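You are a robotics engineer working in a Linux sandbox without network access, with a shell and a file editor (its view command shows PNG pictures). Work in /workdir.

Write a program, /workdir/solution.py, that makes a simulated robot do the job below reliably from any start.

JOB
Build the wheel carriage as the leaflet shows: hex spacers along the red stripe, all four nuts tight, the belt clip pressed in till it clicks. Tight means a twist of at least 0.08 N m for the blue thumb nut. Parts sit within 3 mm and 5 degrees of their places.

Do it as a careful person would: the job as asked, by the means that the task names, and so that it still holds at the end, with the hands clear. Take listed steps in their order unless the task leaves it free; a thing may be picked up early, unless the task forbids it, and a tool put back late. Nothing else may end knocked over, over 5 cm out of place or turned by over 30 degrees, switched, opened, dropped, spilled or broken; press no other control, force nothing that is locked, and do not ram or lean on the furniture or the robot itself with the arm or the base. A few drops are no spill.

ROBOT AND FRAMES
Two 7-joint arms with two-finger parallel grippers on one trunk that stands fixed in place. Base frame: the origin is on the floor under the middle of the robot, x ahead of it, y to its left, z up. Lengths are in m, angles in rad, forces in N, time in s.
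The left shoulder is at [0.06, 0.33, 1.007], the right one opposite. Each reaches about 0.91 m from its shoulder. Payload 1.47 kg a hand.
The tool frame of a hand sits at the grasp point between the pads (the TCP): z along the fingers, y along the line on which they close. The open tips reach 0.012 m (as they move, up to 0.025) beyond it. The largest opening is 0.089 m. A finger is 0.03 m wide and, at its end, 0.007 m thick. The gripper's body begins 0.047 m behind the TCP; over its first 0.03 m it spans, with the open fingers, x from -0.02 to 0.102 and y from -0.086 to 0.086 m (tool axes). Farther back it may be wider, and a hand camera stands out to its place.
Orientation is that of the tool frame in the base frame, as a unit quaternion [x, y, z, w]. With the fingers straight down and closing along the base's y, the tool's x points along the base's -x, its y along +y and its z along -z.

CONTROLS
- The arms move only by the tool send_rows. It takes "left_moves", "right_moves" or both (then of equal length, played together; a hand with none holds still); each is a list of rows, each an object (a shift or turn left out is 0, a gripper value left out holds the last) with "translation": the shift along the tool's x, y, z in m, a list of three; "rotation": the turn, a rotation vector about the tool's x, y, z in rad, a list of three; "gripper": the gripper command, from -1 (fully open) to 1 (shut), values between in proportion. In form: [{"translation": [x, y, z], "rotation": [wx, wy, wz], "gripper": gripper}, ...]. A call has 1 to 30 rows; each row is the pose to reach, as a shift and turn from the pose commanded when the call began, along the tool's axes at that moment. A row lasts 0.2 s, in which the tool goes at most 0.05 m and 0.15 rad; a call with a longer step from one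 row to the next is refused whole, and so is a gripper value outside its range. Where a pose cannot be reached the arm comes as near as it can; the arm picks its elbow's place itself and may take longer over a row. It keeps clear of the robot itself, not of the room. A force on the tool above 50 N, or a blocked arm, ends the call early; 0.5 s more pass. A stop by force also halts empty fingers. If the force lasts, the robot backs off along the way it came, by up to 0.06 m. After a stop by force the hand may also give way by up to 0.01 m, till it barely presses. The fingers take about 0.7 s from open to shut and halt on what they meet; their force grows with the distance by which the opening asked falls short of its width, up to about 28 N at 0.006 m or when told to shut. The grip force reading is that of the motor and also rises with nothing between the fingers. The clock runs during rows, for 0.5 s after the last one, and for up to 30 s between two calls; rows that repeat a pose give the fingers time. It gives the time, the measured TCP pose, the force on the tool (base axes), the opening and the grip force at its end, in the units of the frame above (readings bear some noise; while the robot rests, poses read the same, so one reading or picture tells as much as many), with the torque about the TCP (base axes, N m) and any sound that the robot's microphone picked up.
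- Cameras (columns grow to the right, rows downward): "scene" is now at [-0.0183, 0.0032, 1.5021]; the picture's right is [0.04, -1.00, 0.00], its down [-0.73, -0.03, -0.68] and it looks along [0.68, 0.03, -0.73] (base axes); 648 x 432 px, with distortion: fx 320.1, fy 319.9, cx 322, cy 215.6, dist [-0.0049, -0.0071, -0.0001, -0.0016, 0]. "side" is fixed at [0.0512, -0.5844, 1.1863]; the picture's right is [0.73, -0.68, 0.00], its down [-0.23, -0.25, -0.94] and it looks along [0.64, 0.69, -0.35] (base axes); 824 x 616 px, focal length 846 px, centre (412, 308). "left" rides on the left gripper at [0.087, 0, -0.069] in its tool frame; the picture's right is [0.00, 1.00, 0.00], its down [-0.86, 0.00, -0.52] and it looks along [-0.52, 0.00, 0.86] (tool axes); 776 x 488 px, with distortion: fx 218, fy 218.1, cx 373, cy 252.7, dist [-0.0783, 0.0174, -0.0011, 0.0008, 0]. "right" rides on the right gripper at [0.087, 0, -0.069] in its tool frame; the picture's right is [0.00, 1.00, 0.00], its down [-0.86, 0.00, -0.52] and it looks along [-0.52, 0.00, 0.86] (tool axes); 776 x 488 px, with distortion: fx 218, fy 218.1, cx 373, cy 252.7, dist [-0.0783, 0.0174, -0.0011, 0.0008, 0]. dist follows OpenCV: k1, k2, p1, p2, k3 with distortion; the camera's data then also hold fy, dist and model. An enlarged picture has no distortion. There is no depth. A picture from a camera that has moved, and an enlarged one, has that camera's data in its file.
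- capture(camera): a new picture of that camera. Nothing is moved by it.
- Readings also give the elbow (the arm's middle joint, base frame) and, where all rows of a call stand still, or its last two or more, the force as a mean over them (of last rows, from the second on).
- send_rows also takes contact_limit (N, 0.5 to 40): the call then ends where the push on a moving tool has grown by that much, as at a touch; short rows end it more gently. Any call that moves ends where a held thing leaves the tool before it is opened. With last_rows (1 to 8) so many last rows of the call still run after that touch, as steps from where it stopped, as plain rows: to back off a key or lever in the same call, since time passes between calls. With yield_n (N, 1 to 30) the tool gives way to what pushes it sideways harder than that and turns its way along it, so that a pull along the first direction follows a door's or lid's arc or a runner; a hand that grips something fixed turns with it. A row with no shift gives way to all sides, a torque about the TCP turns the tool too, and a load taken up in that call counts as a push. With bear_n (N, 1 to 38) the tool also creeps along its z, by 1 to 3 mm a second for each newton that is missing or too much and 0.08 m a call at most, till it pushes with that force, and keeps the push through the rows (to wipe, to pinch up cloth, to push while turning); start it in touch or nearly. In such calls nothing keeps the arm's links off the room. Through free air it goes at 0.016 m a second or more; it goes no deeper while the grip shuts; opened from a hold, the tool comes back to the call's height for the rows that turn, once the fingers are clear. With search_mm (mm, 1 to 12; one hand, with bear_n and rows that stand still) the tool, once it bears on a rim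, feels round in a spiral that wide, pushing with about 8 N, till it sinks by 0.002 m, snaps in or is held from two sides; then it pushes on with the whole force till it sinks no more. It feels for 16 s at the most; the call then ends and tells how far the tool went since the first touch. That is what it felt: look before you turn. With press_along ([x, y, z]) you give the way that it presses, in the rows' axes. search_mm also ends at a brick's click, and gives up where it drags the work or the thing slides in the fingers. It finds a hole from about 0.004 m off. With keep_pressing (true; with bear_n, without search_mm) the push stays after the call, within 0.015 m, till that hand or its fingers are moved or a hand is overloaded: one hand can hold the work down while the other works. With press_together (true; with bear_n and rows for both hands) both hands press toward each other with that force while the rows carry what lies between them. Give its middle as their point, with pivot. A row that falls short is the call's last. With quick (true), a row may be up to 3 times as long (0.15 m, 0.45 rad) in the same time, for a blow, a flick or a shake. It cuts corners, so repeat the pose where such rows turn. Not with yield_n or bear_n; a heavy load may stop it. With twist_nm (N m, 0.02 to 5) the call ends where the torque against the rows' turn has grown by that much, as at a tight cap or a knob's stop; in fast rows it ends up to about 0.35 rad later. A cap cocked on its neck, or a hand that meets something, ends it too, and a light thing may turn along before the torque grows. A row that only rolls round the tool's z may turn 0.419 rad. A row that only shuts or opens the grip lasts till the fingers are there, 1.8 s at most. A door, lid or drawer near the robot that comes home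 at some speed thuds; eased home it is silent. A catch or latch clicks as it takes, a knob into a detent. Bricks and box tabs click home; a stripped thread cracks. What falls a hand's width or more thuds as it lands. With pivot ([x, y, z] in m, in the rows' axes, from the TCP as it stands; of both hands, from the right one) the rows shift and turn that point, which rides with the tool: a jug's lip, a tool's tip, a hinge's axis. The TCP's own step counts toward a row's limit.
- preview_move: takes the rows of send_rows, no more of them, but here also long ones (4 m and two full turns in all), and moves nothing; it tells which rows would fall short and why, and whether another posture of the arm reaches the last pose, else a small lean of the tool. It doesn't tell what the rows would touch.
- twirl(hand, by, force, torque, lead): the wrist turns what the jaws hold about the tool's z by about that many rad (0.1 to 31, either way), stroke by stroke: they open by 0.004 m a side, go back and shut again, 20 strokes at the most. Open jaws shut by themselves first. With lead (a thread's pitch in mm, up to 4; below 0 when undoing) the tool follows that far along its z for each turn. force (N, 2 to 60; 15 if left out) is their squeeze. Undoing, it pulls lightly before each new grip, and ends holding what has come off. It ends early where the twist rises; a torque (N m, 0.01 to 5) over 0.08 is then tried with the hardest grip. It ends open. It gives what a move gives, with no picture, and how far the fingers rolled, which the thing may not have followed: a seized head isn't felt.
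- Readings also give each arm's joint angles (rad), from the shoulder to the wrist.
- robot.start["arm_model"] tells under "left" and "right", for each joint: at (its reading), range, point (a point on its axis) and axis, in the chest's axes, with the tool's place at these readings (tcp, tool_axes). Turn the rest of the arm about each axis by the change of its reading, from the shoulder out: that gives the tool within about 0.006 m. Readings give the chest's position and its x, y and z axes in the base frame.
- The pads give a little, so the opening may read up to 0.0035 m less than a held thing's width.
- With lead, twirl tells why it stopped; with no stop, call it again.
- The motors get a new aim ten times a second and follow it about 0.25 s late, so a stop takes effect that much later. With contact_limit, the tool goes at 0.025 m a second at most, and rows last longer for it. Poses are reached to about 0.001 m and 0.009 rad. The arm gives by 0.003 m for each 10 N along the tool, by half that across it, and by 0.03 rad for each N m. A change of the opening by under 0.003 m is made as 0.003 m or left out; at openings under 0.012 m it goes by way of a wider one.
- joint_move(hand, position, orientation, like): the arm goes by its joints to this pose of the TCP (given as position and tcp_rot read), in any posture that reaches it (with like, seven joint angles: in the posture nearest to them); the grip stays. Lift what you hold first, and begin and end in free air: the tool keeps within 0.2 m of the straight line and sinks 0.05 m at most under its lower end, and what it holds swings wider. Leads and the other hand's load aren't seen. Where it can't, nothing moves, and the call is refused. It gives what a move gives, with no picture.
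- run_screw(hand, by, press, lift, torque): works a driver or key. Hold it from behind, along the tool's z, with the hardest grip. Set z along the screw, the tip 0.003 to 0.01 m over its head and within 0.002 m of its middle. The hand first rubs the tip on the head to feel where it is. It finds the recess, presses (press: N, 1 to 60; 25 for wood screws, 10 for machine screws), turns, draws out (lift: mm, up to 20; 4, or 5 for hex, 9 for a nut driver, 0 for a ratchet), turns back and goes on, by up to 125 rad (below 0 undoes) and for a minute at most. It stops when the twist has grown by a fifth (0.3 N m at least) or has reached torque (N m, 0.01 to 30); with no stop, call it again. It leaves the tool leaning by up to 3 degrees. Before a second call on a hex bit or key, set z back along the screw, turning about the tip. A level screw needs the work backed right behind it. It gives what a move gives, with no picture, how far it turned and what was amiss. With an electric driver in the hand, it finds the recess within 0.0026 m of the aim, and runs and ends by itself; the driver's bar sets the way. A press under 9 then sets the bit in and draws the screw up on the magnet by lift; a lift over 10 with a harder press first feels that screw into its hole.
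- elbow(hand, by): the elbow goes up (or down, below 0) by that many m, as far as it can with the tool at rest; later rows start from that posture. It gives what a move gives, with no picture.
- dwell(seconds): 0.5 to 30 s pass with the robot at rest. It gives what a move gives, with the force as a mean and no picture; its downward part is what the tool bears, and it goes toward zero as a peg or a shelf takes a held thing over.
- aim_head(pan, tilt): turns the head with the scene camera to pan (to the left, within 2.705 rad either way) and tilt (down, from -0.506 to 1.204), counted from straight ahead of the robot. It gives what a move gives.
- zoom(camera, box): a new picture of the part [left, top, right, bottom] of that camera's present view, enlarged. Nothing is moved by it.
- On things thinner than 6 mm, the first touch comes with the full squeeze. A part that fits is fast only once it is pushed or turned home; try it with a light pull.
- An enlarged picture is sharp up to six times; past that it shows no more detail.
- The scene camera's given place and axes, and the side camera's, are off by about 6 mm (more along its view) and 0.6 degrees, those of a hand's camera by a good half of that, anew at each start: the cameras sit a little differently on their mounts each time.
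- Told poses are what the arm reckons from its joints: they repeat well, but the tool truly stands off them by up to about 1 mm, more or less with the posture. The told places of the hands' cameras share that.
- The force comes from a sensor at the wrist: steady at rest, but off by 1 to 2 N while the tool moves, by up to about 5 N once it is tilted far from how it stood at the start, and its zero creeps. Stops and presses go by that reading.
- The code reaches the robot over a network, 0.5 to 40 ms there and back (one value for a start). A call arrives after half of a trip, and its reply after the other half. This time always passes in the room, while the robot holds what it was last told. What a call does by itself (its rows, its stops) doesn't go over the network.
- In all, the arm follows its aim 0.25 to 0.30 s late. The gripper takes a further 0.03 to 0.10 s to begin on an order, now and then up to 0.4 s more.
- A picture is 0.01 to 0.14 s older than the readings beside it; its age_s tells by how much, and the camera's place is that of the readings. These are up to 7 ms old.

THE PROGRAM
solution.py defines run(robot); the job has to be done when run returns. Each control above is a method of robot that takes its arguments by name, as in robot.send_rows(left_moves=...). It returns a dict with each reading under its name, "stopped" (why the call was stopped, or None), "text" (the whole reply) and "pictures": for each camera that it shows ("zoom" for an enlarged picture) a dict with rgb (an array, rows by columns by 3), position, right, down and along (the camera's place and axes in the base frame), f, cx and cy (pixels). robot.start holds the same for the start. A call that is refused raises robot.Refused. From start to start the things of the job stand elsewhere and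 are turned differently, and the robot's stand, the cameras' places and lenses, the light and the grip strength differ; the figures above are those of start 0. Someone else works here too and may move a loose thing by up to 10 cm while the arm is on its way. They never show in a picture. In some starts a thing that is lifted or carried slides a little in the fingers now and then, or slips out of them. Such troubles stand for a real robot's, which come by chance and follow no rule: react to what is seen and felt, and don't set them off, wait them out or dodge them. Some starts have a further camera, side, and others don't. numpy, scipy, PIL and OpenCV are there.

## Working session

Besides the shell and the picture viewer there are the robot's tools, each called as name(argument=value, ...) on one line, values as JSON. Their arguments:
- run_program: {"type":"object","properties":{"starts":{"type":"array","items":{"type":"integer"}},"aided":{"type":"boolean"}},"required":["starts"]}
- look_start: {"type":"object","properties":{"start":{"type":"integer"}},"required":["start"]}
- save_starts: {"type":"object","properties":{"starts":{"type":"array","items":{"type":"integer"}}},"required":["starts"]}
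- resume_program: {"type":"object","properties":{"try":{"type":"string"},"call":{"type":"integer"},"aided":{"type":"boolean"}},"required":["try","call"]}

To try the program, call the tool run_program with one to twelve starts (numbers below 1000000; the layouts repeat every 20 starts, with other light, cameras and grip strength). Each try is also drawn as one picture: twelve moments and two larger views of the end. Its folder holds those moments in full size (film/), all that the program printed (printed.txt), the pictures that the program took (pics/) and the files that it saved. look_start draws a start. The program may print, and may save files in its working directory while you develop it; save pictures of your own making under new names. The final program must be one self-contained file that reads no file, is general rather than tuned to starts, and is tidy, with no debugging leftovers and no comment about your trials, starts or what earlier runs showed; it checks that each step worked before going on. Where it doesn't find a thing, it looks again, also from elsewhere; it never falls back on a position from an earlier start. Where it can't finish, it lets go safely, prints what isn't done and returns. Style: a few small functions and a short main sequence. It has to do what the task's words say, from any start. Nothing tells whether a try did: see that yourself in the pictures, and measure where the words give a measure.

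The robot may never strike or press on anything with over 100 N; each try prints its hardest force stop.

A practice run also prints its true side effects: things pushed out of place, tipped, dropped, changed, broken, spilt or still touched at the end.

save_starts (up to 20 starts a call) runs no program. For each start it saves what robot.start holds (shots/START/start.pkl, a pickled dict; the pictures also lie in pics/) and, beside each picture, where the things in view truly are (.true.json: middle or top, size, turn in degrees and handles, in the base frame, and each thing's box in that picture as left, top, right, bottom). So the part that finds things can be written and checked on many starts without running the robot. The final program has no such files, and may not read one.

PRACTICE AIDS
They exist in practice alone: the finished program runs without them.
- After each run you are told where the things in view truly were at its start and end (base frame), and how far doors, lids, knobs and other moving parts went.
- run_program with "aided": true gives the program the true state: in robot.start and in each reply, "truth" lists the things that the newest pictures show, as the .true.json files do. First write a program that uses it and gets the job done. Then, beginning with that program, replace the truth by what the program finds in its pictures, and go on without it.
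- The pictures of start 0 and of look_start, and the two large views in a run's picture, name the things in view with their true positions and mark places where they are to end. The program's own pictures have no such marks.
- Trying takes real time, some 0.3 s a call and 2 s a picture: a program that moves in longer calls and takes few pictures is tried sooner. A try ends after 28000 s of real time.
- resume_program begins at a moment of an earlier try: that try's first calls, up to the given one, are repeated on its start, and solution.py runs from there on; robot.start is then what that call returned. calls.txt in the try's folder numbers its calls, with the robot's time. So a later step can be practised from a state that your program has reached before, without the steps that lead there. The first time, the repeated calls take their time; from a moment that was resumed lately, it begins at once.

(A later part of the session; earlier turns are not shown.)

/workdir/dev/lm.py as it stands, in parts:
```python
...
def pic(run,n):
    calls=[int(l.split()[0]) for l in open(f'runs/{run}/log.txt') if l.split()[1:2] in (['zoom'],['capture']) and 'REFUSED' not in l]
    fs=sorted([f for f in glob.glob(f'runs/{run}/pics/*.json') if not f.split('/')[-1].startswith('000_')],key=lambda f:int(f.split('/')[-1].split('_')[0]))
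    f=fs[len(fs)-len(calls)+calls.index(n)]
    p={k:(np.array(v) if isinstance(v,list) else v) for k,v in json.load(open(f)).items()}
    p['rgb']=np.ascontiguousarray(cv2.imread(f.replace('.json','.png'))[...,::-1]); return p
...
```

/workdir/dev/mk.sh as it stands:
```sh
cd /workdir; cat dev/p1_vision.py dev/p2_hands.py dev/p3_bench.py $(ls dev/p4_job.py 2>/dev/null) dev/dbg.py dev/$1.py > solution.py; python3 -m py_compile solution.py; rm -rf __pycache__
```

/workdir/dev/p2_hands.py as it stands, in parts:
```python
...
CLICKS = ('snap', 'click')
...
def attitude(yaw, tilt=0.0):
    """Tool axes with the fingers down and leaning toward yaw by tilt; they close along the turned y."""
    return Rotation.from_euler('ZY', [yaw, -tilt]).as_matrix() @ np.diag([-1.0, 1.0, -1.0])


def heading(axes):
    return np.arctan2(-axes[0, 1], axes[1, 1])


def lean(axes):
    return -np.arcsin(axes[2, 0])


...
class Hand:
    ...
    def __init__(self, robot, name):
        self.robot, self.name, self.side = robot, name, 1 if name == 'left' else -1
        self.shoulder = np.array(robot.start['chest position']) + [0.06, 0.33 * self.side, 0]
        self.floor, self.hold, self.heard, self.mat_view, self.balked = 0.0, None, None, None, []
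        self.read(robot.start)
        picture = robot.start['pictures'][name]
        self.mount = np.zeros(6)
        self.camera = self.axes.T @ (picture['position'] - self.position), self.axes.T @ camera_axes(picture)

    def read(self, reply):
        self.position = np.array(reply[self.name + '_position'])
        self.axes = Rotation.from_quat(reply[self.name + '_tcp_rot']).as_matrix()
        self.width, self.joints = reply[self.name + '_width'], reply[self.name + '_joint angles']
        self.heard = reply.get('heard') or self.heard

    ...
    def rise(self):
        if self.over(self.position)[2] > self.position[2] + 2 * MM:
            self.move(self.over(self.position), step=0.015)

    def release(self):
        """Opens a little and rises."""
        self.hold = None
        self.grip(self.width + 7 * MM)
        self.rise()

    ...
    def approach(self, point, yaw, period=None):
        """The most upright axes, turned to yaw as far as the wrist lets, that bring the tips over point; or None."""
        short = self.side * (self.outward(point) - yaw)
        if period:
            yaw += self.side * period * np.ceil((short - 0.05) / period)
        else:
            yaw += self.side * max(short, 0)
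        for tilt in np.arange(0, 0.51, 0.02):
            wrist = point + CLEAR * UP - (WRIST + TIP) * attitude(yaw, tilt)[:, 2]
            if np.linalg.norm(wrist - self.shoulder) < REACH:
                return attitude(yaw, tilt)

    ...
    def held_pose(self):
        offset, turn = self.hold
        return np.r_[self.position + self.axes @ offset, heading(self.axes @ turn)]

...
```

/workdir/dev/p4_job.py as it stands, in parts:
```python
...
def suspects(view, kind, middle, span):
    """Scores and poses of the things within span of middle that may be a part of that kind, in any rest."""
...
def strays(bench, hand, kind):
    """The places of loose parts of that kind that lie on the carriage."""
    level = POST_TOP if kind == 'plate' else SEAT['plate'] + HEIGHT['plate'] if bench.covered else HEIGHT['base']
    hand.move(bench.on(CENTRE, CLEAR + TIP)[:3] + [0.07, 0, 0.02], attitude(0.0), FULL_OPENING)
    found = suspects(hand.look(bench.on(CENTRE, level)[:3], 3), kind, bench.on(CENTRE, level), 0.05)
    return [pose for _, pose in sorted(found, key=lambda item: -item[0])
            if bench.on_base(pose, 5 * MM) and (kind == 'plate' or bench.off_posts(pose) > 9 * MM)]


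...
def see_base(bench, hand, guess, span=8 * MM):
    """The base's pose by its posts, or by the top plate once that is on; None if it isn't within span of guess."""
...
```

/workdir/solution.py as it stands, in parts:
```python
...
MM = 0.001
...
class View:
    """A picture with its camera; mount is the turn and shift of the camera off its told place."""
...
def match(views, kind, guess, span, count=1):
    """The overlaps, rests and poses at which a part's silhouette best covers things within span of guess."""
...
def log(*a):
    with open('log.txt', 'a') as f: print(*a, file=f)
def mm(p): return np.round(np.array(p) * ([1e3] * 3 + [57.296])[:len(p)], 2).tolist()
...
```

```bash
    view, options = hand.look(pose[:3], 4), []
    for turn in np.arange(0, np.pi - 0.01, period):
        yaw = first + hand.side * turn
        axes, balks = hand.approach(pose[:3], yaw, 2 * np.pi), sum(abs(wrap(yaw - old, np.pi)) < 0.4 for old in hand.balked)
        if axes is not None:
            options.append((crowding(bench, view, rest, pose, yaw) + 0.03 * turn + 0.3 * balks, axes))
    return min(options, key=lambda option: option[0])[1]


def grip_point(rest, pose, axes):
    """Where the TCP goes so that the pads' lower ends meet the part."""
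    sine = np.sin(lean(axes))
    low = GRIP_HEIGHT.get(rest, 1.2 * MM) + 13 * MM * sine
    return pose[:3] + low * UP - min(40 * MM * sine, 8 * MM) * axes[:, 0] * [1, 1, 0] - TIP * axes[:, 2]


def pinch(hand, rest, pose, axes, point):
    """Lowers the open fingers round a part and shuts them."""
    hand.balked.append(heading(axes))
    hand.move(hand.over(point), axes, WIDTH[rest] + 10 * MM)
    expect(hand.move(point, axes, step=6 * MM, touch=3), f'the fingers met something beside the {rest}')
    hand.grip(0)
    expect(6 * MM < hand.width < WIDTH[rest] + 3 * MM, f'the grip missed the {rest}')
    hand.take_hold(pose)


def take(bench, hand, kind, pose):
    """Grips an upright part, measures how it sits in the fingers and lifts it."""
    axes = roomy_axes(bench, hand, kind, pose)
    pinch(hand, kind, pose, axes, grip_point(kind, pose, axes))
    expect(hand.width > WIDTH[kind] - 2.5 * MM, f'the {kind} sits askew in the fingers')
    pose = expect(see(hand, kind, pose, 4 * MM, 0.25), f'the {kind} shifted in the grip')
    hand.take_hold(np.r_[pose[:3], wrap(pose[3], np.pi) if kind in ('clip', 'plate') else heading(axes)])
    hand.balked.clear()
    hand.rise()


def set_down(bench, hand):
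    """Puts the held part on bare mat, its top toward the robot if it lies; gives its pose there."""
    hand.rise()
    goal = bench.clearing(hand)
    if lean(hand.axes) > 0.15:
        goal[3] += hand.held_pose()[3] - heading(hand.axes)
    hand.carry(goal + [0, 0, CLEAR, 0])
    hand.carry(goal - [0, 0, 3 * MM, 0], 6 * MM, touch=3)
    hand.release()
    return goal


def set_aside(bench, hand, rest, pose):
    """Moves a part, however it lies, to bare mat; gives its pose there."""
    axes = roomy_axes(bench, hand, rest, pose)
    pinch(hand, rest, pose, axes, grip_point(rest, pose, axes))
    hand.balked.clear()
    return set_down(bench, hand)


def tip_up(hand, rest, pose):
    """Turns a fallen part by a quarter: gripped leaning one way, it is set down leaning far the other way."""
    tilt, ahead, _ = TIPPING[rest]
    axes, middle = attitude(pose[3], tilt), pose + [0, 0, HEIGHT[rest] / 2, 0]
    tips = place(np.array([-ahead, 0, 0.5 * MM + 13 * MM * np.sin(tilt)]), pose)
    pinch(hand, rest, middle, axes, tips - TIP * axes[:, 2])
    hand.rise()
    axes = attitude(pose[3] + np.pi, -1.05)
    point = np.r_[(pose[:3] - axes @ hand.hold[0])[:2], pose[2] + 8 * MM - TIP * axes[2, 2]]
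    hand.move(point + CLEAR * UP, axes)
    hand.move(point, step=6 * MM, touch=3)
    hand.release()
    return pose


def fetch(bench, kind):
    """Finds a loose part of that kind, stands it on the mat if need be and lifts it; gives the hand that holds it."""
    for hand, guess in sightings(bench, kind):
        found = examine(bench, bench.use(hand), kind, guess)
        if found:
            break
    else:
        raise Setback(f'no {kind} is to be seen')
    for moved in range(10):
        rest, pose = found
        if rest == kind and (kind == 'plate' or abs(pose[2] - hand.floor) < MM):
            take(bench, hand, kind, pose)
            return hand
        turn = wrap(pose[3] - hand.outward(pose), TIPPING[rest][2]) if moved and rest in TIPPING else np.pi
        if abs(turn) < 0.5:
            guess = tip_up(hand, rest, np.r_[pose[:3], hand.outward(pose) + turn])
        else:
            guess = set_aside(bench, hand, rest, pose)
        found = expect(examine(bench, hand, kind, guess), f'the {kind} has gone')
    raise Setback(f'the {kind} would not stand')


# ---------------------------------------------------------------- the base

def see_base(bench, hand, guess, span=8 * MM):
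    """The base's pose by its posts, or by the top plate once that is on; None if it isn't within span of guess."""
    kind, lift = ('plate', np.array([0, 0, SEAT['plate'], 0])) if bench.covered else ('posts', 0)
    zoom, limit = (3.3, 8) if span < 0.02 else (2, 44)
    view = hand.look(guess[:3] + 45 * MM * UP, zoom)
    start = search(view, kind, guess + lift, span, np.radians(np.arange(-limit, limit + 1, 2)))[0]
    pose, share = fit(view, kind, start, [0, 1, 2, 3])
    if share > 0.35 and abs(pose[2] - start[2]) < 3 * MM:
        return pose - lift


def find_base(bench):
    """The base's pose from high over the mat, wherever it now stands."""
    for hand in bench.hands:
        view = bench.overview(hand)
        if bench.base is None:
            pose = find_stripe(view, np.r_[bench.mat[:2], hand.floor], np.array([0.16, 0.3]))
        else:
            pose = see_base(bench, hand, bench.base, 0.11)
        if pose is not None:
            return pose
    raise Setback('the base is not to be seen')


def bring_base(bench):
    """Takes the base by its near posts to the near side of the mat, where both hands reach it upright."""
    base = find_base(bench)
    hand, handle = bench.active, np.array([-20, 0, 30 if bench.base is None else 46]) * MM
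    goal = np.r_[bench.mat[:2] + [-0.085, 0], hand.floor, 0]
    axes = expect(hand.approach(place(handle, base), base[3]), 'the base is out of reach')
    hand.move(hand.over(place(handle, base) - TIP * axes[:, 2]) + 10 * MM * UP, axes)
    base = expect(see_base(bench, hand, base, 10 * MM), 'the base has gone')
    if np.linalg.norm(base[:2] - goal[:2]) > 0.02 or abs(base[3]) > 0.15:
        expect(hand.move(place(handle, base) - TIP * axes[:, 2], axes, step=6 * MM, touch=3), 'the fingers met the base')
        hand.grip(0)
        expect(hand.width > WIDTH['base'] - 3 * MM, 'the grip missed the base')
        hand.take_hold(base)
        try:
            hand.carry(base + [0, 0, 4 * MM, 0])
            hand.carry(goal + [0, 0, 4 * MM, 0])
            hand.carry(goal - [0, 0, MM, 0], 2 * MM, touch=3)
        finally:
            hand.hold = None
            hand.grip(FULL_OPENING)
        hand.rise()
        base = expect(see_base(bench, hand, goal, 15 * MM), 'the base did not come along')
    bench.base = base


def check_base(bench):
    """Measures the base anew from above, and fetches it back if it has been moved."""
    hand = bench.active
    hand.move(hand.over(bench.base), attitude(bench.base[3]), FULL_OPENING)
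    base = see_base(bench, hand, bench.base)
    if base is None:
        bring_base(bench)
        hand = bench.active
        hand.move(hand.over(bench.base), attitude(bench.base[3]))
    else:
        bench.base = base
    return hand


# ---------------------------------------------------------------- fitting parts

def line_up(bench, hand, kind, spot):
    """Holds the part over its spot on the base, measuring both afresh."""
    hand.carry(bench.on(spot, CLEAR))
    view, held = close_up(hand, kind, hand.held_pose()), hand.held_pose()
    pose = expect(locate(view, kind, held, 3 * MM, 0.25), f'the {kind} slid in the fingers')
    note('drift', kind, pose - held)
    expect(np.linalg.norm(pose[:3] - held[:3]) < 1.2 * MM, f'the {kind} slid in the fingers')
    hand.take_hold(pose if kind in ('clip', 'plate') else np.r_[pose[:3], held[3]])
    bench.base = expect(see_base(bench, hand, bench.base), 'the base has gone')


def is_seated(bench, hand, kind, spot, seat):
    pose = see(hand, kind, bench.on(spot, seat), 3 * MM, 0.45)
    note('seated', kind, None if pose is None else pose - bench.on(spot, seat))
    return pose is not None and np.linalg.norm((pose - bench.on(spot, seat))[:3]) < 2.5 * MM


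def stroke(hand, angle, **options):
    """Turns a nut down with the fingers shut, or winds back (angle below 0) with them open; gives if it was stopped."""
    return hand.roll(angle, np.sign(angle) * PUSH, 0 if angle > 0 else WIDTH['nut'] + 6 * MM, **options)


def put_on(bench, kind, spot, seat):
    """Fetches a part and lowers it onto its spot on the base."""
    if bench.upset and is_seated(bench, check_base(bench), kind, spot, seat):
        return
    hand = fetch(bench, kind)
    mouth = SEAT['plate'] + HEIGHT['plate'] + SOCKET if kind == 'clip' else POST_TOP
    for nudge in NUDGES:
        line_up(bench, hand, kind, spot)
        hand.carry(bench.on(spot + nudge, mouth + 3 * MM))
        note('aim', kind, hand.held_pose() - bench.on(spot + nudge, mouth + 3 * MM))
        hand.carry(bench.on(spot + nudge, seat - 0.5 * MM), 4 * MM, touch=4)
        note('end', kind, hand.held_pose() - bench.on(spot + nudge, seat))
        if hand.held_pose()[2] - bench.base[2] < min(seat + 4 * MM, mouth - MM):
            break
    else:
        raise Setback(f'the {kind} would not go on')
    hand.hold = None
    if kind == 'nut':
        stroke(hand, -hand.side * STROKE)
        stroke(hand, hand.side * STROKE)
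    hand.release()
    expect(is_seated(bench, hand, kind, spot, seat), f'the {kind} is not in its place')


def put_plate_on(bench):
    put_on(bench, 'plate', CENTRE, SEAT['plate'])
    bench.covered = True


def steady(bench, hand):
    """Grips the top plate at the hand's end, leaning out of the other hand's way."""
    axes = attitude(bench.base[3] - hand.side * np.pi / 2, 0.65)
    point = bench.on(np.array([0, 44 * MM * hand.side, 0]), 29 * MM)[:3] - 21 * MM * axes[:, 2]
    hand.move(point - 0.08 * axes[:, 2], axes, 0.08)
    expect(hand.move(point, axes, step=0.01, touch=3), 'the fingers met something beside the top plate')
    hand.grip(0)
    expect(abs(hand.width - 58 * MM) < 3 * MM, 'the grip missed the top plate')


def see_nut(bench, hand, spot, height):
    """The pose, with its height, of the nut on that post."""
    guess = bench.on(spot, height)
    view = close_up(hand, 'nut', guess)
    pose = fit(view, 'nut', expect(locate(view, 'nut', guess, 8 * MM, 0.25), 'a nut is not on its post'), [0, 1, 2])[0]
    note('nut', 'nut', pose - bench.on(spot, 0))
    return pose


def tighten(bench, hand, spot):
    """Runs a nut down stroke by stroke till the twist rises, then proves that twist with a fresh grip."""
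    opening, inward = WIDTH['nut'] + 6 * MM, attitude(bench.base[3] - hand.side * np.pi / 2)
    hand.move(bench.on(spot, CLEAR + TIP)[:3], inward, opening)
    point = np.r_[see_nut(bench, hand, spot, SEAT['nut'])[:2], bench.base[2] + 47.5 * MM + TIP]
    expect(hand.move(point, inward, step=0.01, touch=3), 'the fingers met something beside a nut')
    hand.roll(-STROKE / 2 + 0.6 * hand.side)
    start = heading(hand.axes)
    for _ in range(16):
        stopped = stroke(hand, STROKE, twist_nm=TWIST)
        hand.roll(-(wrap(start - heading(hand.axes) - STROKE / 2) + STROKE / 2), 0 if stopped else -PUSH, opening)
        if stopped:
            break
    proved = hand.roll(0.6, 0, 0, step=0.1, twist_nm=TWIST)
    hand.release()
    hand.roll(-hand.swing(hand.position, inward))
    expect(proved and see_nut(bench, hand, spot, 42 * MM)[2] - bench.base[2] < 43.5 * MM, 'a nut is not tight')


def tighten_pair(bench, turner, holder):
    """One hand tightens the two nuts at its end while the other holds the carriage."""
    check_base(bench)
    for hand in (bench.active, turner, holder):
        bench.park(hand, -np.pi / 2)
    bench.active = turner
    try:
        steady(bench, holder)
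        for spot in POSTS[POSTS[:, 1] * turner.side > 0]:
            tighten(bench, turner, spot)
    finally:
        turner.release()
        bench.park(turner, -np.pi / 2)
        holder.grip(0.08)
        holder.move(holder.position - 0.06 * holder.axes[:, 2])
        bench.park(holder, -np.pi / 2)


def fit_clip(bench):
    """Sets the clip into its socket and presses it home with the shut fingertips."""
    put_on(bench, 'clip', CENTRE, SEAT['clip'])
    hand = bench.active
    hand.move(bench.on(CENTRE, CLEAR + TIP)[:3], attitude(bench.base[3]), 0)
    for force in (25, 38, 40):
        if hand.heard not in CLICKS:
            hand.move(bench.on(CENTRE, 25 * MM + TIP)[:3], step=5 * MM, touch=force)
    hand.release()
    if hand.heard not in CLICKS:
        set_aside(bench, hand, 'clip', bench.on(CENTRE, SEAT['clip']))
        raise Setback('the clip did not click')


# ---------------------------------------------------------------- the job

def get_ready(bench):
    """Brings the hands in front without sweeping the room, finds the mat and calibrates the hand cameras."""
    cameras, robot = ('scene', 'left', 'right'), bench.robot
    for hand in bench.hands:
        for x in (hand.position[0], hand.shoulder[0] + 0.36):
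            with suppress(Setback):
                hand.move(np.array([x, 0.22 * hand.side, hand.shoulder[2] + 0.01]), opening=FULL_OPENING)
    bench.mat = find_mat([View(robot.start['pictures'][name]) for name in cameras])
    if bench.mat is None or bench.upset:
        robot.aim_head(pan=0.0, tilt=0.8)
        views = [View(robot.capture(camera=name)['pictures'][name]) for name in cameras]
        bench.mat = expect(find_mat(views), 'the mat is not to be seen')
    for hand in bench.hands:
        hand.floor = bench.mat[2]
        hand.raise_elbow(bench.mat + [-0.14, 0.25 * hand.side, 0.22], attitude(0.1 * hand.side))
    for hand, kinds in ((bench.right, ('wheel', 'nut')), (bench.left, ('round', 'hex'))):
        marks = [(kind, pose) for kind in kinds for pose in bench.survey(hand, kind)]
        expect(len(marks) > 2 and calibrate(hand, marks), 'a hand camera could not be calibrated')


def withdraw(bench):
    for hand in (bench.active, *bench.hands):
        bench.park(hand)


def let_go(bench):
    """Frees the hands; a part that one still holds is set down on the mat."""
    for hand in bench.hands:
        with suppress(Setback):
            if hand.hold is not None:
                set_down(bench, hand)
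        with suppress(Setback):
            hand.release()


def attempt(bench, step, *arguments):
    """Does a step, beginning it anew after a setback; gives the last setback if it never worked."""
    bench.upset = False
    for _ in range(TRIES):
        try:
            return step(bench, *arguments)
        except Setback as setback:
            reason, bench.upset = setback, True
            note('SETBACK', step.__name__, reason)
            let_go(bench)
    return reason


def steps(bench):
    """The leaflet's steps: name, function and arguments."""
    return [('getting ready', get_ready), ('placing the base', bring_base),
            *[(f'fitting a {NAMES[kind]}', put_on, kind, post, seat) for seat, kinds in STACK for kind, post in zip(kinds, POSTS)],
            ('fitting the top plate', put_plate_on),
            *[('starting a nut', put_on, 'nut', post, SEAT['nut']) for post in POSTS],
            ('tightening the left nuts', tighten_pair, bench.left, bench.right),
            ('tightening the right nuts', tighten_pair, bench.right, bench.left),
            ('pressing the clip in', fit_clip), ('drawing the hands back', withdraw)]


def run(robot):
    bench = Bench(robot)
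    to_do = steps(bench)
    while to_do:
        setback = attempt(bench, *to_do[0][1:])
        if setback:
            print(f'Stopped because {setback}. Not done: ' + ', '.join(name for name, *_ in to_do) + '.')
            return
        to_do.pop(0)
    print('The wheel carriage is built.')
E
python3 - <<'E'
s=open('/workdir/dev/p2_hands.py').read()
s=s.replace("TRIES = 8\n","""TRIES = 8
CLICKS = ('snap', 'click')
GRIP_HEIGHT = {'plate': 5 * MM, 'plate askew': 5 * MM, 'clip': 10 * MM}  # of the fingertips over the part's underside
# For tipping a fallen part up: the fingers' lean, how far ahead of their middle it is gripped, its symmetry in yaw.
TIPPING = {'round on its side': (0.1, 9 * MM, np.pi), 'hex on its side': (0.1, 9 * MM, np.pi),
           'wheel on its side': (0.26, 8 * MM, np.pi), 'nut on its side': (0.26, 5 * MM, 2 * np.pi),
           'nut upside down': (0.2, 6 * MM, 0.01), 'clip on its side': (0.4, MM, 2 * np.pi),
           'clip on its end': (0.4, 2 * MM, 2 * np.pi), 'clip upside down': (0.3, 5 * MM, np.pi)}
""")
open('/workdir/dev/p2_hands.py','w').write(s)
s=open('/workdir/dev/p1_vision.py').read()
s=s.replace("""HEIGHT = dict(round""","""NAMES = dict(round='round spacer', hex='hex spacer', wheel='wheel')
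SYMMETRY = {'hex': np.pi / 3, 'clip': np.pi, 'plate': np.pi, 'plate askew': np.pi}  # in yaw
HEIGHT = dict(round""",1)
s=s.replace("""

def thread(""","""HEIGHT['plate askew'], WIDTH['plate askew'] = HEIGHT['plate'], WIDTH['plate']


def thread(""",1)
open('/workdir/dev/p1_vision.py','w').write(s)
s=open('/workdir/dev/dbg.py').read()
a=s.index("def state(b)")
s=s[:a]+'''def state(b): log('STATE', repr([b.mat.tolist(), b.base.tolist(), [(h.mount.tolist(), float(h.floor), h.hold and [x.tolist() for x in h.hold]) for h in b.hands], b.covered, _STEP[0]]))
def restore(robot, S):
    robot = Spy(robot)
    pics = {}
    for n in ('left', 'right'):
        pics[n] = robot.capture(camera=n)['pictures'][n]
    robot.start = dict(robot.start); robot.start.update(robot.dwell(seconds=0.5)); robot.start['pictures'] = pics
    b = Bench(robot); b.mat, b.base = np.array(S[0]), np.array(S[1])
    for h, (m, f, hold) in zip(b.hands, S[2]): h.mount, h.floor, h.hold = np.array(m), f, hold and tuple(map(np.array, hold))
    b.active = min(b.hands, key=lambda h: abs(h.position[1]))
    if len(S) > 3: b.covered = S[3]; _STEP[0] = S[4]
    VERB[0] = True; _B.append(b)
    return robot, b
_B = []; _STEP = [0]
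def note(tag, kind, x):
    log('  NOTE', tag, kind, mm(x) if isinstance(x, np.ndarray) else x)
    if tag == 'SETBACK':
        print(tag, _STEP[0], x)
        if _B[0].active: _B[0].robot.capture(camera=_B[0].active.name)
        _B[0].robot.capture(camera='scene')
_attempt = attempt
def attempt(bench, step, *a):
    if not _B: _B.append(bench)
    log('==', _STEP[0], step.__name__, a[:1] if a and isinstance(a[0], str) else '')
    if bench.base is not None: state(bench)
    VERB[0] = step is not get_ready
    r = _attempt(bench, step, *a); _STEP[0] += 1
    return r
_run = run
def guard(f):
    def run(robot):
        try: f(robot)
        except Exception:
            log(_tb.format_exc()); print(_tb.format_exc()[-500:])
    return run
def truths(robot, *words):
    log('TRUTH', [(t['name'][-12:], mm(t['centre']), t.get('yaw'), t.get('tilt')) for t in robot.truth or [] if any(w in t['name'] for w in words)])
'''
s=s.replace("'el', np.round(r[h + '_elbow'], 2).tolist(),","'el', np.round(r[h + '_elbow'], 2).tolist(), 'q7', r[h + '_joint angles'][6],")
open('/workdir/dev/dbg.py','w').write(s)
E
cat > dev/full.py <<'E'
@guard
def run(robot):
    _run(Spy(robot))
E
cat > dev/cont.py <<'E'
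@guard
def run(robot):
    robot, b = restore(robot, S)
    for s in steps(b)[_STEP[0]:]:
        r = attempt(b, *s[1:])
        if r: return print('GAVE UP', s[0], r)
    print('done')
E
sh dev/mk.sh full; python3 -m pyflakes solution.py 2>&1 | head; python3 -c "import solution"; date
```

```text
python3.13: No module named pyflakes
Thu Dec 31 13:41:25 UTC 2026
```

```bash
cd /workdir; python3 - <<'E'
def sub(f,*pairs):
    s=open(f).read()
    for a,b in zip(pairs[::2],pairs[1::2]):
        assert a in s,a
        s=s.replace(a,b)
    open(f,'w').write(s)
sub('dev/p2_hands.py',
"for tilt in np.arange(0, 0.51, 0.02):","for tilt in sorted(np.arange(-25, 26) * 0.02, key=abs):",
"self.floor, self.hold, self.heard, self.mat_view, self.balked = 0.0, None, None, None, []","self.floor, self.hold, self.clicked, self.mat_view, self.balked = 0.0, None, False, None, []",
"self.heard = reply.get('heard') or self.heard","self.clicked |= any(sound in str(reply.get('heard')) for sound in ('snap', 'click'))",
"CLICKS = ('snap', 'click')\n","")
sub('dev/p4_job.py',
"+ 13 * MM * sine\n","+ 13 * MM * abs(sine)\n",
"min(40 * MM * sine, 8 * MM)","np.clip(40 * sine, -8, 8) * MM",
"""    if lean(hand.axes) > 0.15:
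        goal[3] += hand.held_pose()[3] - heading(hand.axes)""","""    if abs(lean(hand.axes)) > 0.15:
        goal[3] = hand.held_pose()[3]""",
"[0.07, 0, 0.02], attitude(0.0)","[0.045, 0, 0], attitude(0.0)",
"level)[:3], 3), kind","level)[:3], 2.5), kind",
"if hand.heard not in CLICKS:","if not hand.clicked:",
"""touch=force)
    hand.release()""","""touch=force)
    hand.rise()""")
E
cat > dev/sub.py <<'E'
def sub(f,*pairs):
    s=open(f).read()
    for a,b in zip(pairs[::2],pairs[1::2]):
        assert a in s,a
        s=s.replace(a,b)
    open(f,'w').write(s)
E
sh dev/mk.sh full; cat > dev/t11.py <<'E'
import sys,time; sys.path.insert(0,'dev'); sys.path.insert(0,'.')
from lm import *
import solution as S
from solution import *
def lastS(run): return eval([l for l in open(f'runs/{run}/log.txt') if l.startswith('STATE')][-1][6:])
def view(run,n,h):
    m,f,_=lastS(run)[2][h]; return View(pic(run,n),np.array(m)),f
if __name__=='__main__':
  for run,ns,kind,xy in (('020_start10',(218,220),'nut',(.751,-.053)),('020_start10',(224,),'nut',(.703,-.029)),('020_start7',(185,187),'clip',(.776,-.172)),('019_start3',(115,),'round',(.625,.187)),('019_start6',(92,),'hex',(.76,.071))):
    vs=[view(run,n,int(xy[1]<0)) for n in ns]; t=time.time(); g=np.r_[xy,vs[0][1],0]
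    print(run,[(round(float(q),2),r,mm(p)) for q,r,p in match([v for v,_ in vs],kind,g,0.015)],[(round(float(q),2),mm(p)) for q,p in suspects(vs[0][0],kind,g,0.043)],round(time.time()-t,1))
  # wide base search from overviews
  class H:
    def look(s,p,z): return s.v
  class B: covered=False
  for run in ('019_start4','019_start5'):
    L=[l.split() for l in open(f'runs/{run}/log.txt')]
    ns=[int(w[0]) for i,w in enumerate(L) if w[1:3]==['zoom','left'] and int(w[0])>56 and pic(run,int(w[0]))['f']<450]
    base=np.array(lastS(run)[1])
    for n in ns[::3]:
        h=H(); h.v=view(run,n,0)[0]; t=time.time(); p=see_base(B,h,base+[0.05,-0.05,0,0.2],0.11); print(run,n,p if p is None else mm(p-base),round(time.time()-t,1))
E
python3 dev/t11.py; rm -f log.txt
```

```text
020_start10 [(0.87, 'nut on its side', [749.5, -53.5, 747.69, 52.5])] [(1.0, [761.91, -28.7, 747.69, 0.0]), (0.92, [750.0, -53.5, 747.69, 52.5]), (0.55, [764.5, -22.0, 747.69, 270.0]), (0.54, [734.0, -57.5, 747.69, 22.5])] 2.2
020_start10 [(0.94, 'nut on its side', [702.5, -31.0, 747.69, 105.0])] [(0.94, [702.5, -31.0, 747.69, 105.0]), (0.66, [723.5, -64.0, 747.69, 180.0]), (0.66, [722.5, -54.5, 747.69, 352.5]), (0.64, [731.5, -65.0, 747.69, 15.0]), (0.62, [737.0, -52.5, 747.69, 270.0]), (0.51, [716.5, -60.0, 747.69, 315.0])] 2.0
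020_start7 [(0.95, 'clip', [776.0, -173.0, 748.99, 172.5])] [(1.0, [775.51, -172.74, 748.99, -3.55]), (0.95, [776.0, -173.0, 748.99, 172.5]), (0.76, [784.0, -173.5, 748.99, 187.5]), (0.68, [770.5, -167.0, 748.99, 270.0]), (0.66, [769.5, -178.0, 748.99, 82.5]), (0.62, [780.0, -180.5, 748.99, 172.5]), (0.61, [780.5, -166.0, 748.99, 180.0])] 2.5
019_start3 [(0.75, 'round on its side', [626.0, 187.0, 747.58, 150.0])] [(1.0, [625.32, 186.88, 747.58, 0.0]), (1.0, [654.74, 184.37, 747.58, 0.0]), (0.75, [626.0, 187.0, 747.58, 150.0]), (0.74, [656.0, 185.0, 747.58, 150.0])] 1.0
019_start6 [(0.9, 'hex on its side', [761.5, 70.5, 748.66, 105.0])] [(0.9, [761.5, 70.5, 748.66, 105.0])] 0.8
019_start4 57 [3.51, 0.76, 1.11, 1.45] 0.4
019_start4 124 [3.1, 1.09, 0.85, 1.49] 0.4
019_start4 280 [0.42, 0.72, 0.84, -0.27] 0.4
019_start4 338 [0.79, 0.27, 0.92, -0.1] 0.4
019_start5 57 [2.11, 1.4, 0.37, 1.46] 0.4
019_start5 124 [1.66, 0.71, 0.53, 1.69] 0.4
019_start5 286 [-0.55, 0.43, 0.65, -0.1] 0.4
019_start5 333 [-0.8, 0.53, 0.7, 0.03] 0.4
019_start5 369 [-0.95, 0.36, 0.81, 0.1] 0.4
```

run_program(starts=[13,14,15,16])

```text
start 13: the program ran to its end; ended at 794 s after 489 calls; force stops 0; side effects: none; picture: runs/021_start13/film.png
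truly, at the start (base frame, m): carriage base plate middle [0.74, -0.01, 0.774], turned -89.0 degrees; round spacer middle [0.624, 0.083, 0.752], turned -89.0 degrees; round spacer middle [0.622, 0.175, 0.752], turned -89.0 degrees; black guide wheel middle [0.632, -0.102, 0.753], turned -89.0 degrees; round spacer middle [0.623, 0.129, 0.752], turned -89.0 degrees; round spacer middle [0.621, 0.221, 0.752], turned -89.0 degrees; black guide wheel middle [0.633, -0.157, 0.753], turned -89.0 degrees; brass hex spacer middle [0.679, 0.084, 0.752], turned -89.0 degrees; brass hex spacer middle [0.677, 0.176, 0.752], turned -89.0 degrees; black guide wheel middle [0.634, -0.212, 0.753], turned -89.0 degrees; brass hex spacer middle [0.678, 0.13, 0.752], turned -89.0 degrees; brass hex spacer middle [0.676, 0.222, 0.752], turned -89.0 degrees; black guide wheel middle [0.635, -0.267, 0.753], turned -89.0 degrees; carriage top plate middle [0.792, 0.166, 0.762], turned -89.0 degrees; blue thumb nut middle [0.697, -0.106, 0.754], turned -89.0 degrees; blue thumb nut middle [0.698, -0.158, 0.754], turned -89.0 degrees
truly, at the end (base frame, m): carriage base plate middle [0.634, -0.013, 0.774], turned -90.0 degrees; round spacer middle [0.614, 0.019, 0.76], turned -69.0 degrees; round spacer middle [0.614, 0.019, 0.78], turned -77.0 degrees; black guide wheel middle [0.654, 0.019, 0.77], turned -60.0 degrees; round spacer middle [0.615, -0.045, 0.76], turned -74.0 degrees; round spacer middle [0.615, -0.045, 0.78], turned -83.0 degrees; black guide wheel middle [0.654, -0.045, 0.77], turned -99.0 degrees; brass hex spacer middle [0.654, 0.019, 0.76], turned -89.0 degrees; brass hex spacer middle [0.654, 0.019, 0.78], turned -93.0 degrees; black guide wheel middle [0.614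, 0.019, 0.77], turned -95.0 degrees; brass hex spacer middle [0.654, -0.045, 0.76], turned -91.0 degrees; brass hex spacer middle [0.654, -0.045, 0.78], turned -91.0 degrees; black guide wheel middle [0.615, -0.045, 0.77], turned -14.0 degrees; carriage top plate middle [0.634, -0.012, 0.79], turned -89.0 degrees; blue thumb nut middle [0.654, 0.019, 0.8], turned 42.0 degrees; blue thumb nut middle [0.654, -0.045, 0.8], turned 52.0 degrees
SETBACK 19 the arm did not get to its place
SETBACK 19 the arm did not get to its place
SETBACK 19 the arm did not get to its place
SETBACK 19 the arm did not get to its place
SETBACK 19 the arm did not get to its place
SETBACK 19 the arm did not get to its place
SETBACK 19 the arm did not get to its place
SETBACK 19 the arm did not get to its place
Stopped because the arm did not get to its place. Not done: tightening the left nuts, tightening the right nuts, pressing the clip in, drawing the hands back.

start 14: the program ran to its end; ended at 1403 s after 769 calls; force stops 0; side effects: none; picture: runs/021_start14/film.png
truly, at the start (base frame, m): carriage base plate middle [0.751, 0.004, 0.774], turned -90.0 degrees; round spacer middle [0.636, 0.099, 0.752], turned -90.0 degrees; round spacer middle [0.636, 0.191, 0.752], turned -90.0 degrees; black guide wheel middle [0.641, -0.086, 0.753], turned -90.0 degrees; round spacer middle [0.636, 0.145, 0.752], turned -90.0 degrees; round spacer middle [0.636, 0.237, 0.752], turned -90.0 degrees; black guide wheel middle [0.641, -0.141, 0.753], turned -90.0 degrees; brass hex spacer middle [0.691, 0.099, 0.752], turned -90.0 degrees; brass hex spacer middle [0.691, 0.191, 0.752], turned -90.0 degrees; black guide wheel middle [0.641, -0.196, 0.753], turned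 -90.0 degrees; brass hex spacer middle [0.691, 0.145, 0.752], turned -90.0 degrees; brass hex spacer middle [0.691, 0.237, 0.752], turned -90.0 degrees; black guide wheel middle [0.641, -0.251, 0.753], turned -90.0 degrees; carriage top plate middle [0.806, 0.179, 0.762], turned -90.0 degrees; blue thumb nut middle [0.706, -0.091, 0.754], turned -90.0 degrees; blue thumb nut middle [0.706, -0.143, 0.754], turned -90.0 degrees
truly, at the end (base frame, m): carriage base plate middle [0.633, 0.001, 0.774], turned -68.0 degrees; round spacer middle [0.602, 0.023, 0.76], turned -47.0 degrees; round spacer middle [0.603, 0.023, 0.78], turned -57.0 degrees; black guide wheel middle [0.639, 0.038, 0.77], turned -86.0 degrees; round spacer middle [0.627, -0.036, 0.76], turned -52.0 degrees; round spacer middle [0.627, -0.036, 0.78], turned -64.0 degrees; black guide wheel middle [0.664, -0.021, 0.77], turned -79.0 degrees; brass hex spacer middle [0.64, 0.038, 0.76], turned -69.0 degrees; brass hex spacer middle [0.639, 0.038, 0.78], turned -67.0 degrees; black guide wheel middle [0.602, 0.023, 0.77], turned -76.0 degrees; brass hex spacer middle [0.664, -0.021, 0.76], turned -66.0 degrees; brass hex spacer middle [0.664, -0.021, 0.78], turned -66.0 degrees; black guide wheel middle [0.627, -0.036, 0.77], turned 4.0 degrees; carriage top plate middle [0.634, 0.001, 0.79], turned -68.0 degrees; blue thumb nut middle [0.64, 0.038, 0.8], turned 83.0 degrees; blue thumb nut middle [0.65, -0.167, 0.767], turned -80.0 degrees
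SETBACK 15 the nut is not in its place
SETBACK 15 the grip missed the nut upside down
SETBACK 16 the nut is not in its place
SETBACK 16 the grip missed the nut upside down
SETBACK 16 the grip missed the nut upside down
SETBACK 16 the grip missed the nut upside down
SETBACK 16 the fingers met something beside the nut on its side
SETBACK 16 the fingers met something beside the nut on its side
SETBACK 16 the nut would not go on
SETBACK 16 the nut would not stand
Stopped because the nut would not stand. Not done: starting a nut, starting a nut, starting a nut, tightening the left nuts, tightening the right nuts, pressing the clip in, drawing the hands back.

start 15: the program ran to its end; ended at 900 s after 583 calls; force stops 0; side effects: none; picture: runs/021_start15/film.png
truly, at the start (base frame, m): carriage base plate middle [0.748, -0.003, 0.774], turned -89.0 degrees; round spacer middle [0.632, 0.09, 0.752], turned -89.0 degrees; round spacer middle [0.63, 0.182, 0.752], turned -89.0 degrees; black guide wheel middle [0.639, -0.094, 0.753], turned -89.0 degrees; round spacer middle [0.631, 0.136, 0.752], turned -89.0 degrees; round spacer middle [0.63, 0.228, 0.752], turned -89.0 degrees; black guide wheel middle [0.64, -0.149, 0.753], turned -89.0 degrees; brass hex spacer middle [0.687, 0.091, 0.752], turned -89.0 degrees; brass hex spacer middle [0.685, 0.183, 0.752], turned -89.0 degrees; black guide wheel middle [0.641, -0.204, 0.753], turned -89.0 degrees; brass hex spacer middle [0.686, 0.137, 0.752], turned -89.0 degrees; brass hex spacer middle [0.685, 0.229, 0.752], turned -89.0 degrees; black guide wheel middle [0.642, -0.259, 0.753], turned -89.0 degrees; carriage top plate middle [0.8, 0.173, 0.762], turned -89.0 degrees; blue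 thumb nut middle [0.704, -0.098, 0.754], turned -89.0 degrees; blue thumb nut middle [0.705, -0.15, 0.754], turned -89.0 degrees
truly, at the end (base frame, m): carriage base plate middle [0.653, -0.007, 0.774], turned -92.0 degrees; round spacer middle [0.634, 0.025, 0.76], turned -73.0 degrees; round spacer middle [0.634, 0.026, 0.78], turned -82.0 degrees; black guide wheel middle [0.674, 0.024, 0.77], turned -109.0 degrees; round spacer middle [0.632, -0.038, 0.76], turned -77.0 degrees; round spacer middle [0.632, -0.038, 0.78], turned -87.0 degrees; black guide wheel middle [0.671, -0.04, 0.77], turned -103.0 degrees; brass hex spacer middle [0.674, 0.024, 0.76], turned -93.0 degrees; brass hex spacer middle [0.674, 0.024, 0.78], turned -93.0 degrees; black guide wheel middle [0.634, 0.026, 0.77], turned -99.0 degrees; brass hex spacer middle [0.671, -0.04, 0.76], turned -92.0 degrees; brass hex spacer middle [0.671, -0.04, 0.78], turned 149.0 degrees; black guide wheel middle [0.632, -0.038, 0.77], turned -19.0 degrees; carriage top plate middle [0.653, -0.008, 0.791], turned -92.0 degrees; blue thumb nut middle [0.704, -0.098, 0.754], turned -89.0 degrees; blue thumb nut middle [0.705, -0.15, 0.754], turned -89.0 degrees
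SETBACK 10 the hex would not go on
SETBACK 11 the grip missed the hex
SETBACK 14 the plate is not in its place
SETBACK 14 the arm did not get to its place
SETBACK 14 the grip missed the plate askew
SETBACK 14 a part is out of reach
SETBACK 14 the grip missed the plate askew
SETBACK 14 the grip missed the plate askew
SETBACK 14 no plate is to be seen
SETBACK 14 no plate is to be seen
Stopped because no plate is to be seen. Not done: fitting the top plate, starting a nut, starting a nut, starting a nut, starting a nut, tightening the left nuts, tightening the right nuts, pressing the clip in, drawing the hands back.

start 16: the program ran to its end; ended at 959 s after 563 calls; force stops 0; side effects: none; picture: runs/021_start16/film.png
truly, at the start (base frame, m): carriage base plate middle [0.748, -0.007, 0.774], turned -91.0 degrees; round spacer middle [0.635, 0.09, 0.752], turned -91.0 degrees; round spacer middle [0.637, 0.182, 0.752], turned -91.0 degrees; black guide wheel middle [0.635, -0.095, 0.753], turned -91.0 degrees; round spacer middle [0.636, 0.136, 0.752], turned -91.0 degrees; round spacer middle [0.639, 0.228, 0.752], turned -91.0 degrees; black guide wheel middle [0.634, -0.15, 0.753], turned -91.0 degrees; brass hex spacer middle [0.69, 0.089, 0.752], turned -91.0 degrees; brass hex spacer middle [0.692, 0.181, 0.752], turned -91.0 degrees; black guide wheel middle [0.633, -0.205, 0.753], turned -91.0 degrees; brass hex spacer middle [0.691, 0.135, 0.752], turned -91.0 degrees; brass hex spacer middle [0.694, 0.227, 0.752], turned -91.0 degrees; black guide wheel middle [0.631, -0.26, 0.753], turned -91.0 degrees; carriage top plate middle [0.807, 0.166, 0.762], turned -91.0 degrees; blue thumb nut middle [0.7, -0.101, 0.754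], turned -91.0 degrees; blue thumb nut middle [0.699, -0.153, 0.754], turned -91.0 degrees
truly, at the end (base frame, m): carriage base plate middle [0.627, -0.007, 0.774], turned -90.0 degrees; round spacer middle [0.607, 0.025, 0.76], turned -71.0 degrees; round spacer middle [0.607, 0.025, 0.78], turned -98.0 degrees; black guide wheel middle [0.647, 0.025, 0.77], turned -112.0 degrees; round spacer middle [0.608, -0.039, 0.76], turned -120.0 degrees; round spacer middle [0.607, -0.039, 0.78], turned -86.0 degrees; black guide wheel middle [0.647, -0.039, 0.77], turned -104.0 degrees; brass hex spacer middle [0.647, 0.025, 0.76], turned -90.0 degrees; brass hex spacer middle [0.647, 0.025, 0.78], turned -90.0 degrees; black guide wheel middle [0.607, 0.025, 0.77], turned -99.0 degrees; brass hex spacer middle [0.647, -0.039, 0.76], turned -89.0 degrees; brass hex spacer middle [0.648, -0.039, 0.78], turned -89.0 degrees; black guide wheel middle [0.608, -0.039, 0.77], turned -19.0 degrees; carriage top plate middle [0.627, -0.007, 0.79], turned -90.0 degrees; blue thumb nut middle [0.647, 0.025, 0.8], turned 41.0 degrees; blue thumb nut middle [0.648, -0.039, 0.8], turned 48.0 degrees
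SETBACK 14 the plate slid in the fingers
SETBACK 14 the plate slid in the fingers
SETBACK 14 the plate slid in the fingers
SETBACK 14 the plate is not in its place
SETBACK 19 the arm did not get to its place
SETBACK 19 the arm did not get to its place
SETBACK 19 the arm did not get to its place
SETBACK 19 the arm did not get to its place
SETBACK 19 the arm did not get to its place
SETBACK 19 the arm did not get to its place
SETBACK 19 the arm did not get to its place
SETBACK 19 the arm did not get to its place
Stopped because the arm did not get to its place. Not done: tightening the left nuts, tightening the right nuts, pressing the clip in, drawing the hands back.
```

```bash
cd /workdir; cat > dev/sh.sh <<'E'
# usage: sh.sh run from to
awk -v a=$2 -v b=$3 '$1 ~ /^[0-9]+$/ {n=$1} n>=a && n<=b && $1!="STATE"' /workdir/runs/$1/log.txt | sed -e 's/send_rows //; s/ T \[[^]]*\]//; s/ real [0-9]*//; s/stopped in row \([0-9]*\) ([a-z ]*):/STOP\1/; s/the force on the tool changed.*/F/; s/the torque grew.*/T/; s/contact_limit/cl/; s/, / /g' | cut -c1-${4:-190}
E
grep -n "^== \|SETBACK" runs/021_start13/log.txt | tail -14 | head -8; n=$(grep -A3 "^== 18" runs/021_start13/log.txt | grep -o "^[0-9]* " | head -1); sh dev/sh.sh 021_start13 $n $((n+42)) 250
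```

```text
514:== 14 put_plate_on 
546:== 15 put_on ('nut',)
580:== 16 put_on ('nut',)
613:== 17 put_on ('nut',)
646:== 18 put_on ('nut',)
679:== 19 tighten_pair 
702:  NOTE SETBACK tighten_pair the arm did not get to its place
708:  NOTE SETBACK tighten_pair the arm did not get to its place
410 right 13  p [659.5 -172.2 965.0] e [-0.0 -14.6 0.4] F [0.5 -0.9 0.6] w 88.8 0.0 el [0.21 -0.33 1.26] q7 -2.651 t 675.9  
411 zoom right 
412 zoom right 
    fit nut [701.19 -263.3 749.03 0.0] share 0.86
413 right 10  p [701.6 -263.3 849.7] e [0.1 -0.1 -0.3] F [0.7 -1.1 -0.2] w 25.6 0.1 el [0.3 -0.36 1.18] q7 -2.836 t 678.9  
414 zoom right 
    fit nut [700.89 -262.92 749.03 0.0] share 0.74
415 zoom right 
416 right 4  p [700.7 -262.9 849.1] e [0.1 -0.1 0.2] F [1.0 -1.0 0.3] w 25.6 0.1 el [0.3 -0.36 1.19] q7 -2.84 t 680.4  
417 right 23 {'cl': 3} p [700.9 -263.3 775.1] e [0.6 -0.0 0.2] F [0.5 -0.9 0.3] w 25.6 0.0 el [0.31 -0.36 1.16] q7 -2.824 t 685.7  
418 right 1  p [701.0 -263.4 775.2] e [0.6 -0.1 0.2] F [1.0 -0.9 0.4] w 16.0 27.9 el [0.31 -0.36 1.16] q7 -2.824 t 686.9  
419 zoom right 
    fit nut [701.39 -263.43 749.03 0.0] share 0.66
420 right 11  p [701.2 -262.9 850.2] e [0.6 -0.1 0.2] F [0.7 -1.2 0.0] w 16.0 27.5 el [0.3 -0.36 1.19] q7 -2.848 t 689.7  
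421 right 28  p [614.9 -46.3 848.6] e [1.1 -0.1 -0.3] F [0.6 -0.9 0.3] w 16.0 28.3 el [0.28 -0.29 1.2] q7 -2.456 t 695.9  
422 zoom right 
    fit nut [615.12 -46.57 822.24 0.77] share 0.59
  NOTE drift nut [0.02 0.08 0.0 0.0]
423 zoom right 
    fit plate [634.1 -13.56 786.05 0.11] share 0.50
424 right 5  p [614.1 -45.4 830.9] e [0.6 -0.1 -0.3] F [0.9 -1.3 0.3] w 16.0 27.7 el [0.29 -0.29 1.2] q7 -2.436 t 697.8  
  NOTE aim nut [0.21 -0.02 0.44 0.13]
425 right 8 {'cl': 4} p [614.1 -45.5 821.5] e [0.1 -0.1 -0.2] F [0.9 -1.3 0.7] w 16.0 27.4 el [0.29 -0.29 1.19] q7 -2.426 t 700.0 STOP8 F
  NOTE end nut [0.21 -0.07 1.04 -0.33]
426 right 11  p [613.8 -45.0 821.3] e [150.9 0.1 0.1] F [0.4 -0.4 2.7] w 16.0 28.2 el [0.25 -0.21 1.2] q7 0.922 t 702.7  
427 right 11  p [614.0 -45.2 821.2] e [0.1 0.1 -0.3] F [0.7 -0.7 0.2] w 22.1 0.0 el [0.29 -0.29 1.19] q7 -2.414 t 706.1  
428 right 1  p [614.3 -45.4 821.2] e [0.1 0.0 -0.3] F [0.6 -1.0 0.5] w 28.8 0.0 el [0.29 -0.29 1.19] q7 -2.414 t 707.1  
429 right 6  p [614.7 -45.6 849.3] e [0.0 0.0 -0.3] F [0.6 -0.8 0.5] w 28.8 0.0 el [0.28 -0.29 1.2] q7 -2.428 t 708.9  
430 zoom right 
    fit nut [615.69 -45.75 794.55 0.11] share 0.74
  NOTE seated nut [1.53 -0.15 0.0 0.0]
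== 19 tighten_pair 
431 right 5  p [633.8 -14.5 848.8] e [0.0 0.1 0.2] F [0.8 -1.5 0.3] w 88.4 0.1 el [0.3 -0.27 1.17] q7 -2.419 t 710.5  
432 zoom right 
    fit plate [634.67 -13.79 786.01 0.26] share 0.58
433 right 15  p [580.1 -261.8 965.7] e [0.1 0.2 0.3] F [0.5 -0.8 0.3] w 88.4 0.1 el [0.17 -0.34 1.28] q7 -2.923 t 714.3  
434 right 30  p [580.3 -262.2 965.4] e [-135.0 0.2 0.3] F [0.6 -1.0 0.5] w 88.4 0.0 el [0.17 -0.33 1.29] q7 -0.604 t 720.9  
435 right 30  p [579.8 -262.2 965.3] e [89.8 0.2 0.2] F [0.6 -0.8 0.4] w 88.4 0.0 el [0.17 -0.32 1.28] q7 1.724 t 727.5  
436 left 4  p [580.1 237.2 965.2] e [5.7 -0.1 0.2] F [0.3 0.3 -0.1] w 88.8 0.1 el [0.17 0.33 1.28] q7 -2.793 t 728.9  
437 left 30  p [580.3 237.7 964.9] e [137.5 0.1 0.3] F [0.3 0.3 -0.2] w 88.8 0.0 el [0.17 0.32 1.28] q7 -0.534 t 735.5  
438 left 30  p [579.7 237.7 964.7] e [-89.7 0.2 0.1] F [0.5 0.2 -0.1] w 88.8 0.1 el [0.17 0.31 1.28] q7 1.759 t 742.1  
439 joint_move left 0 {'position': [0.5799999237060548 0.23749992370605477 0.9650000000000002] 'orientation': [0.7071067811865475 0.7071067811865477 0.0 0.0] 'like': [-0.2 0.4 0.4 1.8 -0.15 1.1 -2.8]} p [579.8 237.5 965.1] e [-90.0 0.2 0.0] F [0.6 0.
440 right 11  p [635.0 -118.4 859.3] e [90.6 -37.3 -0.2] F [0.6 -0.6 0.2] w 80.4 0.1 el [0.26 -0.34 1.23] q7 1.328 t 749.8  
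441 right 16 {'cl': 3} p [635.0 -70.0 794.5] e [90.6 -37.3 -0.2] F [0.4 -0.6 0.3] w 80.4 0.1 el [0.29 -0.32 1.19] q7 1.319 t 754.5  
442 right 1  p [635.1 -70.0 794.7] e [90.6 -37.3 -0.2] F [0.5 -0.5 0.3] w 58.0 27.9 el [0.29 -0.32 1.19] q7 1.319 t 756.2  
443 left 14  p [591.7 197.5 942.7] e [-89.9 -0.0 0.2] F [0.3 0.5 -0.1] w 21.6 0.0 el [0.34 0.26 1.1] q7 -1.121 t 757.6  {'left hand out of reach approached as far as the arm can': 'row 4 (row 4: joint 6 at its end (1 is at the shoulder); short by 0.0
444 left 1  p [591.7 198.4 943.7] e [-89.9 0.1 0.1] F [0.5 0.2 0.0] w 28.8 0.1 el [0.34 0.26 1.1] q7 -1.121 t 758.6  
445 left 5  p [579.7 237.2 964.8] e [-89.8 -0.3 0.3] F [0.3 0.2 -0.1] w 88.8 0.1 el [0.32 0.32 1.15] q7 -1.11 t 760.2  
446 joint_move left 0 {'position': [0.5799999237060548 0.23749992370605477 0.9650000000000002] 'orientation': [0.7071067811865475 0.7071067811865477 0.0 0.0] 'like': [-0.2 0.4 0.4 1.8 -0.15 1.1 -2.8]} p [580.0 237.7 965.4] e [-89.8 0.1 -0.2] F [0.5 0
447 right 1  p [635.0 -69.9 794.7] e [90.6 -37.3 -0.2] F [0.6 -0.7 0.3] w 80.4 0.0 el [0.29 -0.32 1.19] q7 1.319 t 762.2  
448 right 6  p [635.7 -106.6 842.2] e [90.6 -37.3 -0.2] F [0.5 -0.4 0.3] w 80.4 0.1 el [0.27 -0.34 1.22] q7 1.321 t 764.0  
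449 right 4  p [635.4 -106.8 848.9] e [90.6 -37.3 -0.2] F [0.5 -0.7 0.7] w 80.4 0.1 el [0.27 -0.34 1.22] q7 1.33 t 765.4  
450 right 12  p [579.3 -263.1 964.9] e [89.7 -0.2 0.3] F [0.7 -0.8 0.3] w 88.8 0.1 el [0.17 -0.32 1.28] q7 1.719 t 768.4  
  NOTE SETBACK tighten_pair the arm did not get to its place
451 capture left 
452 capture scene 
```

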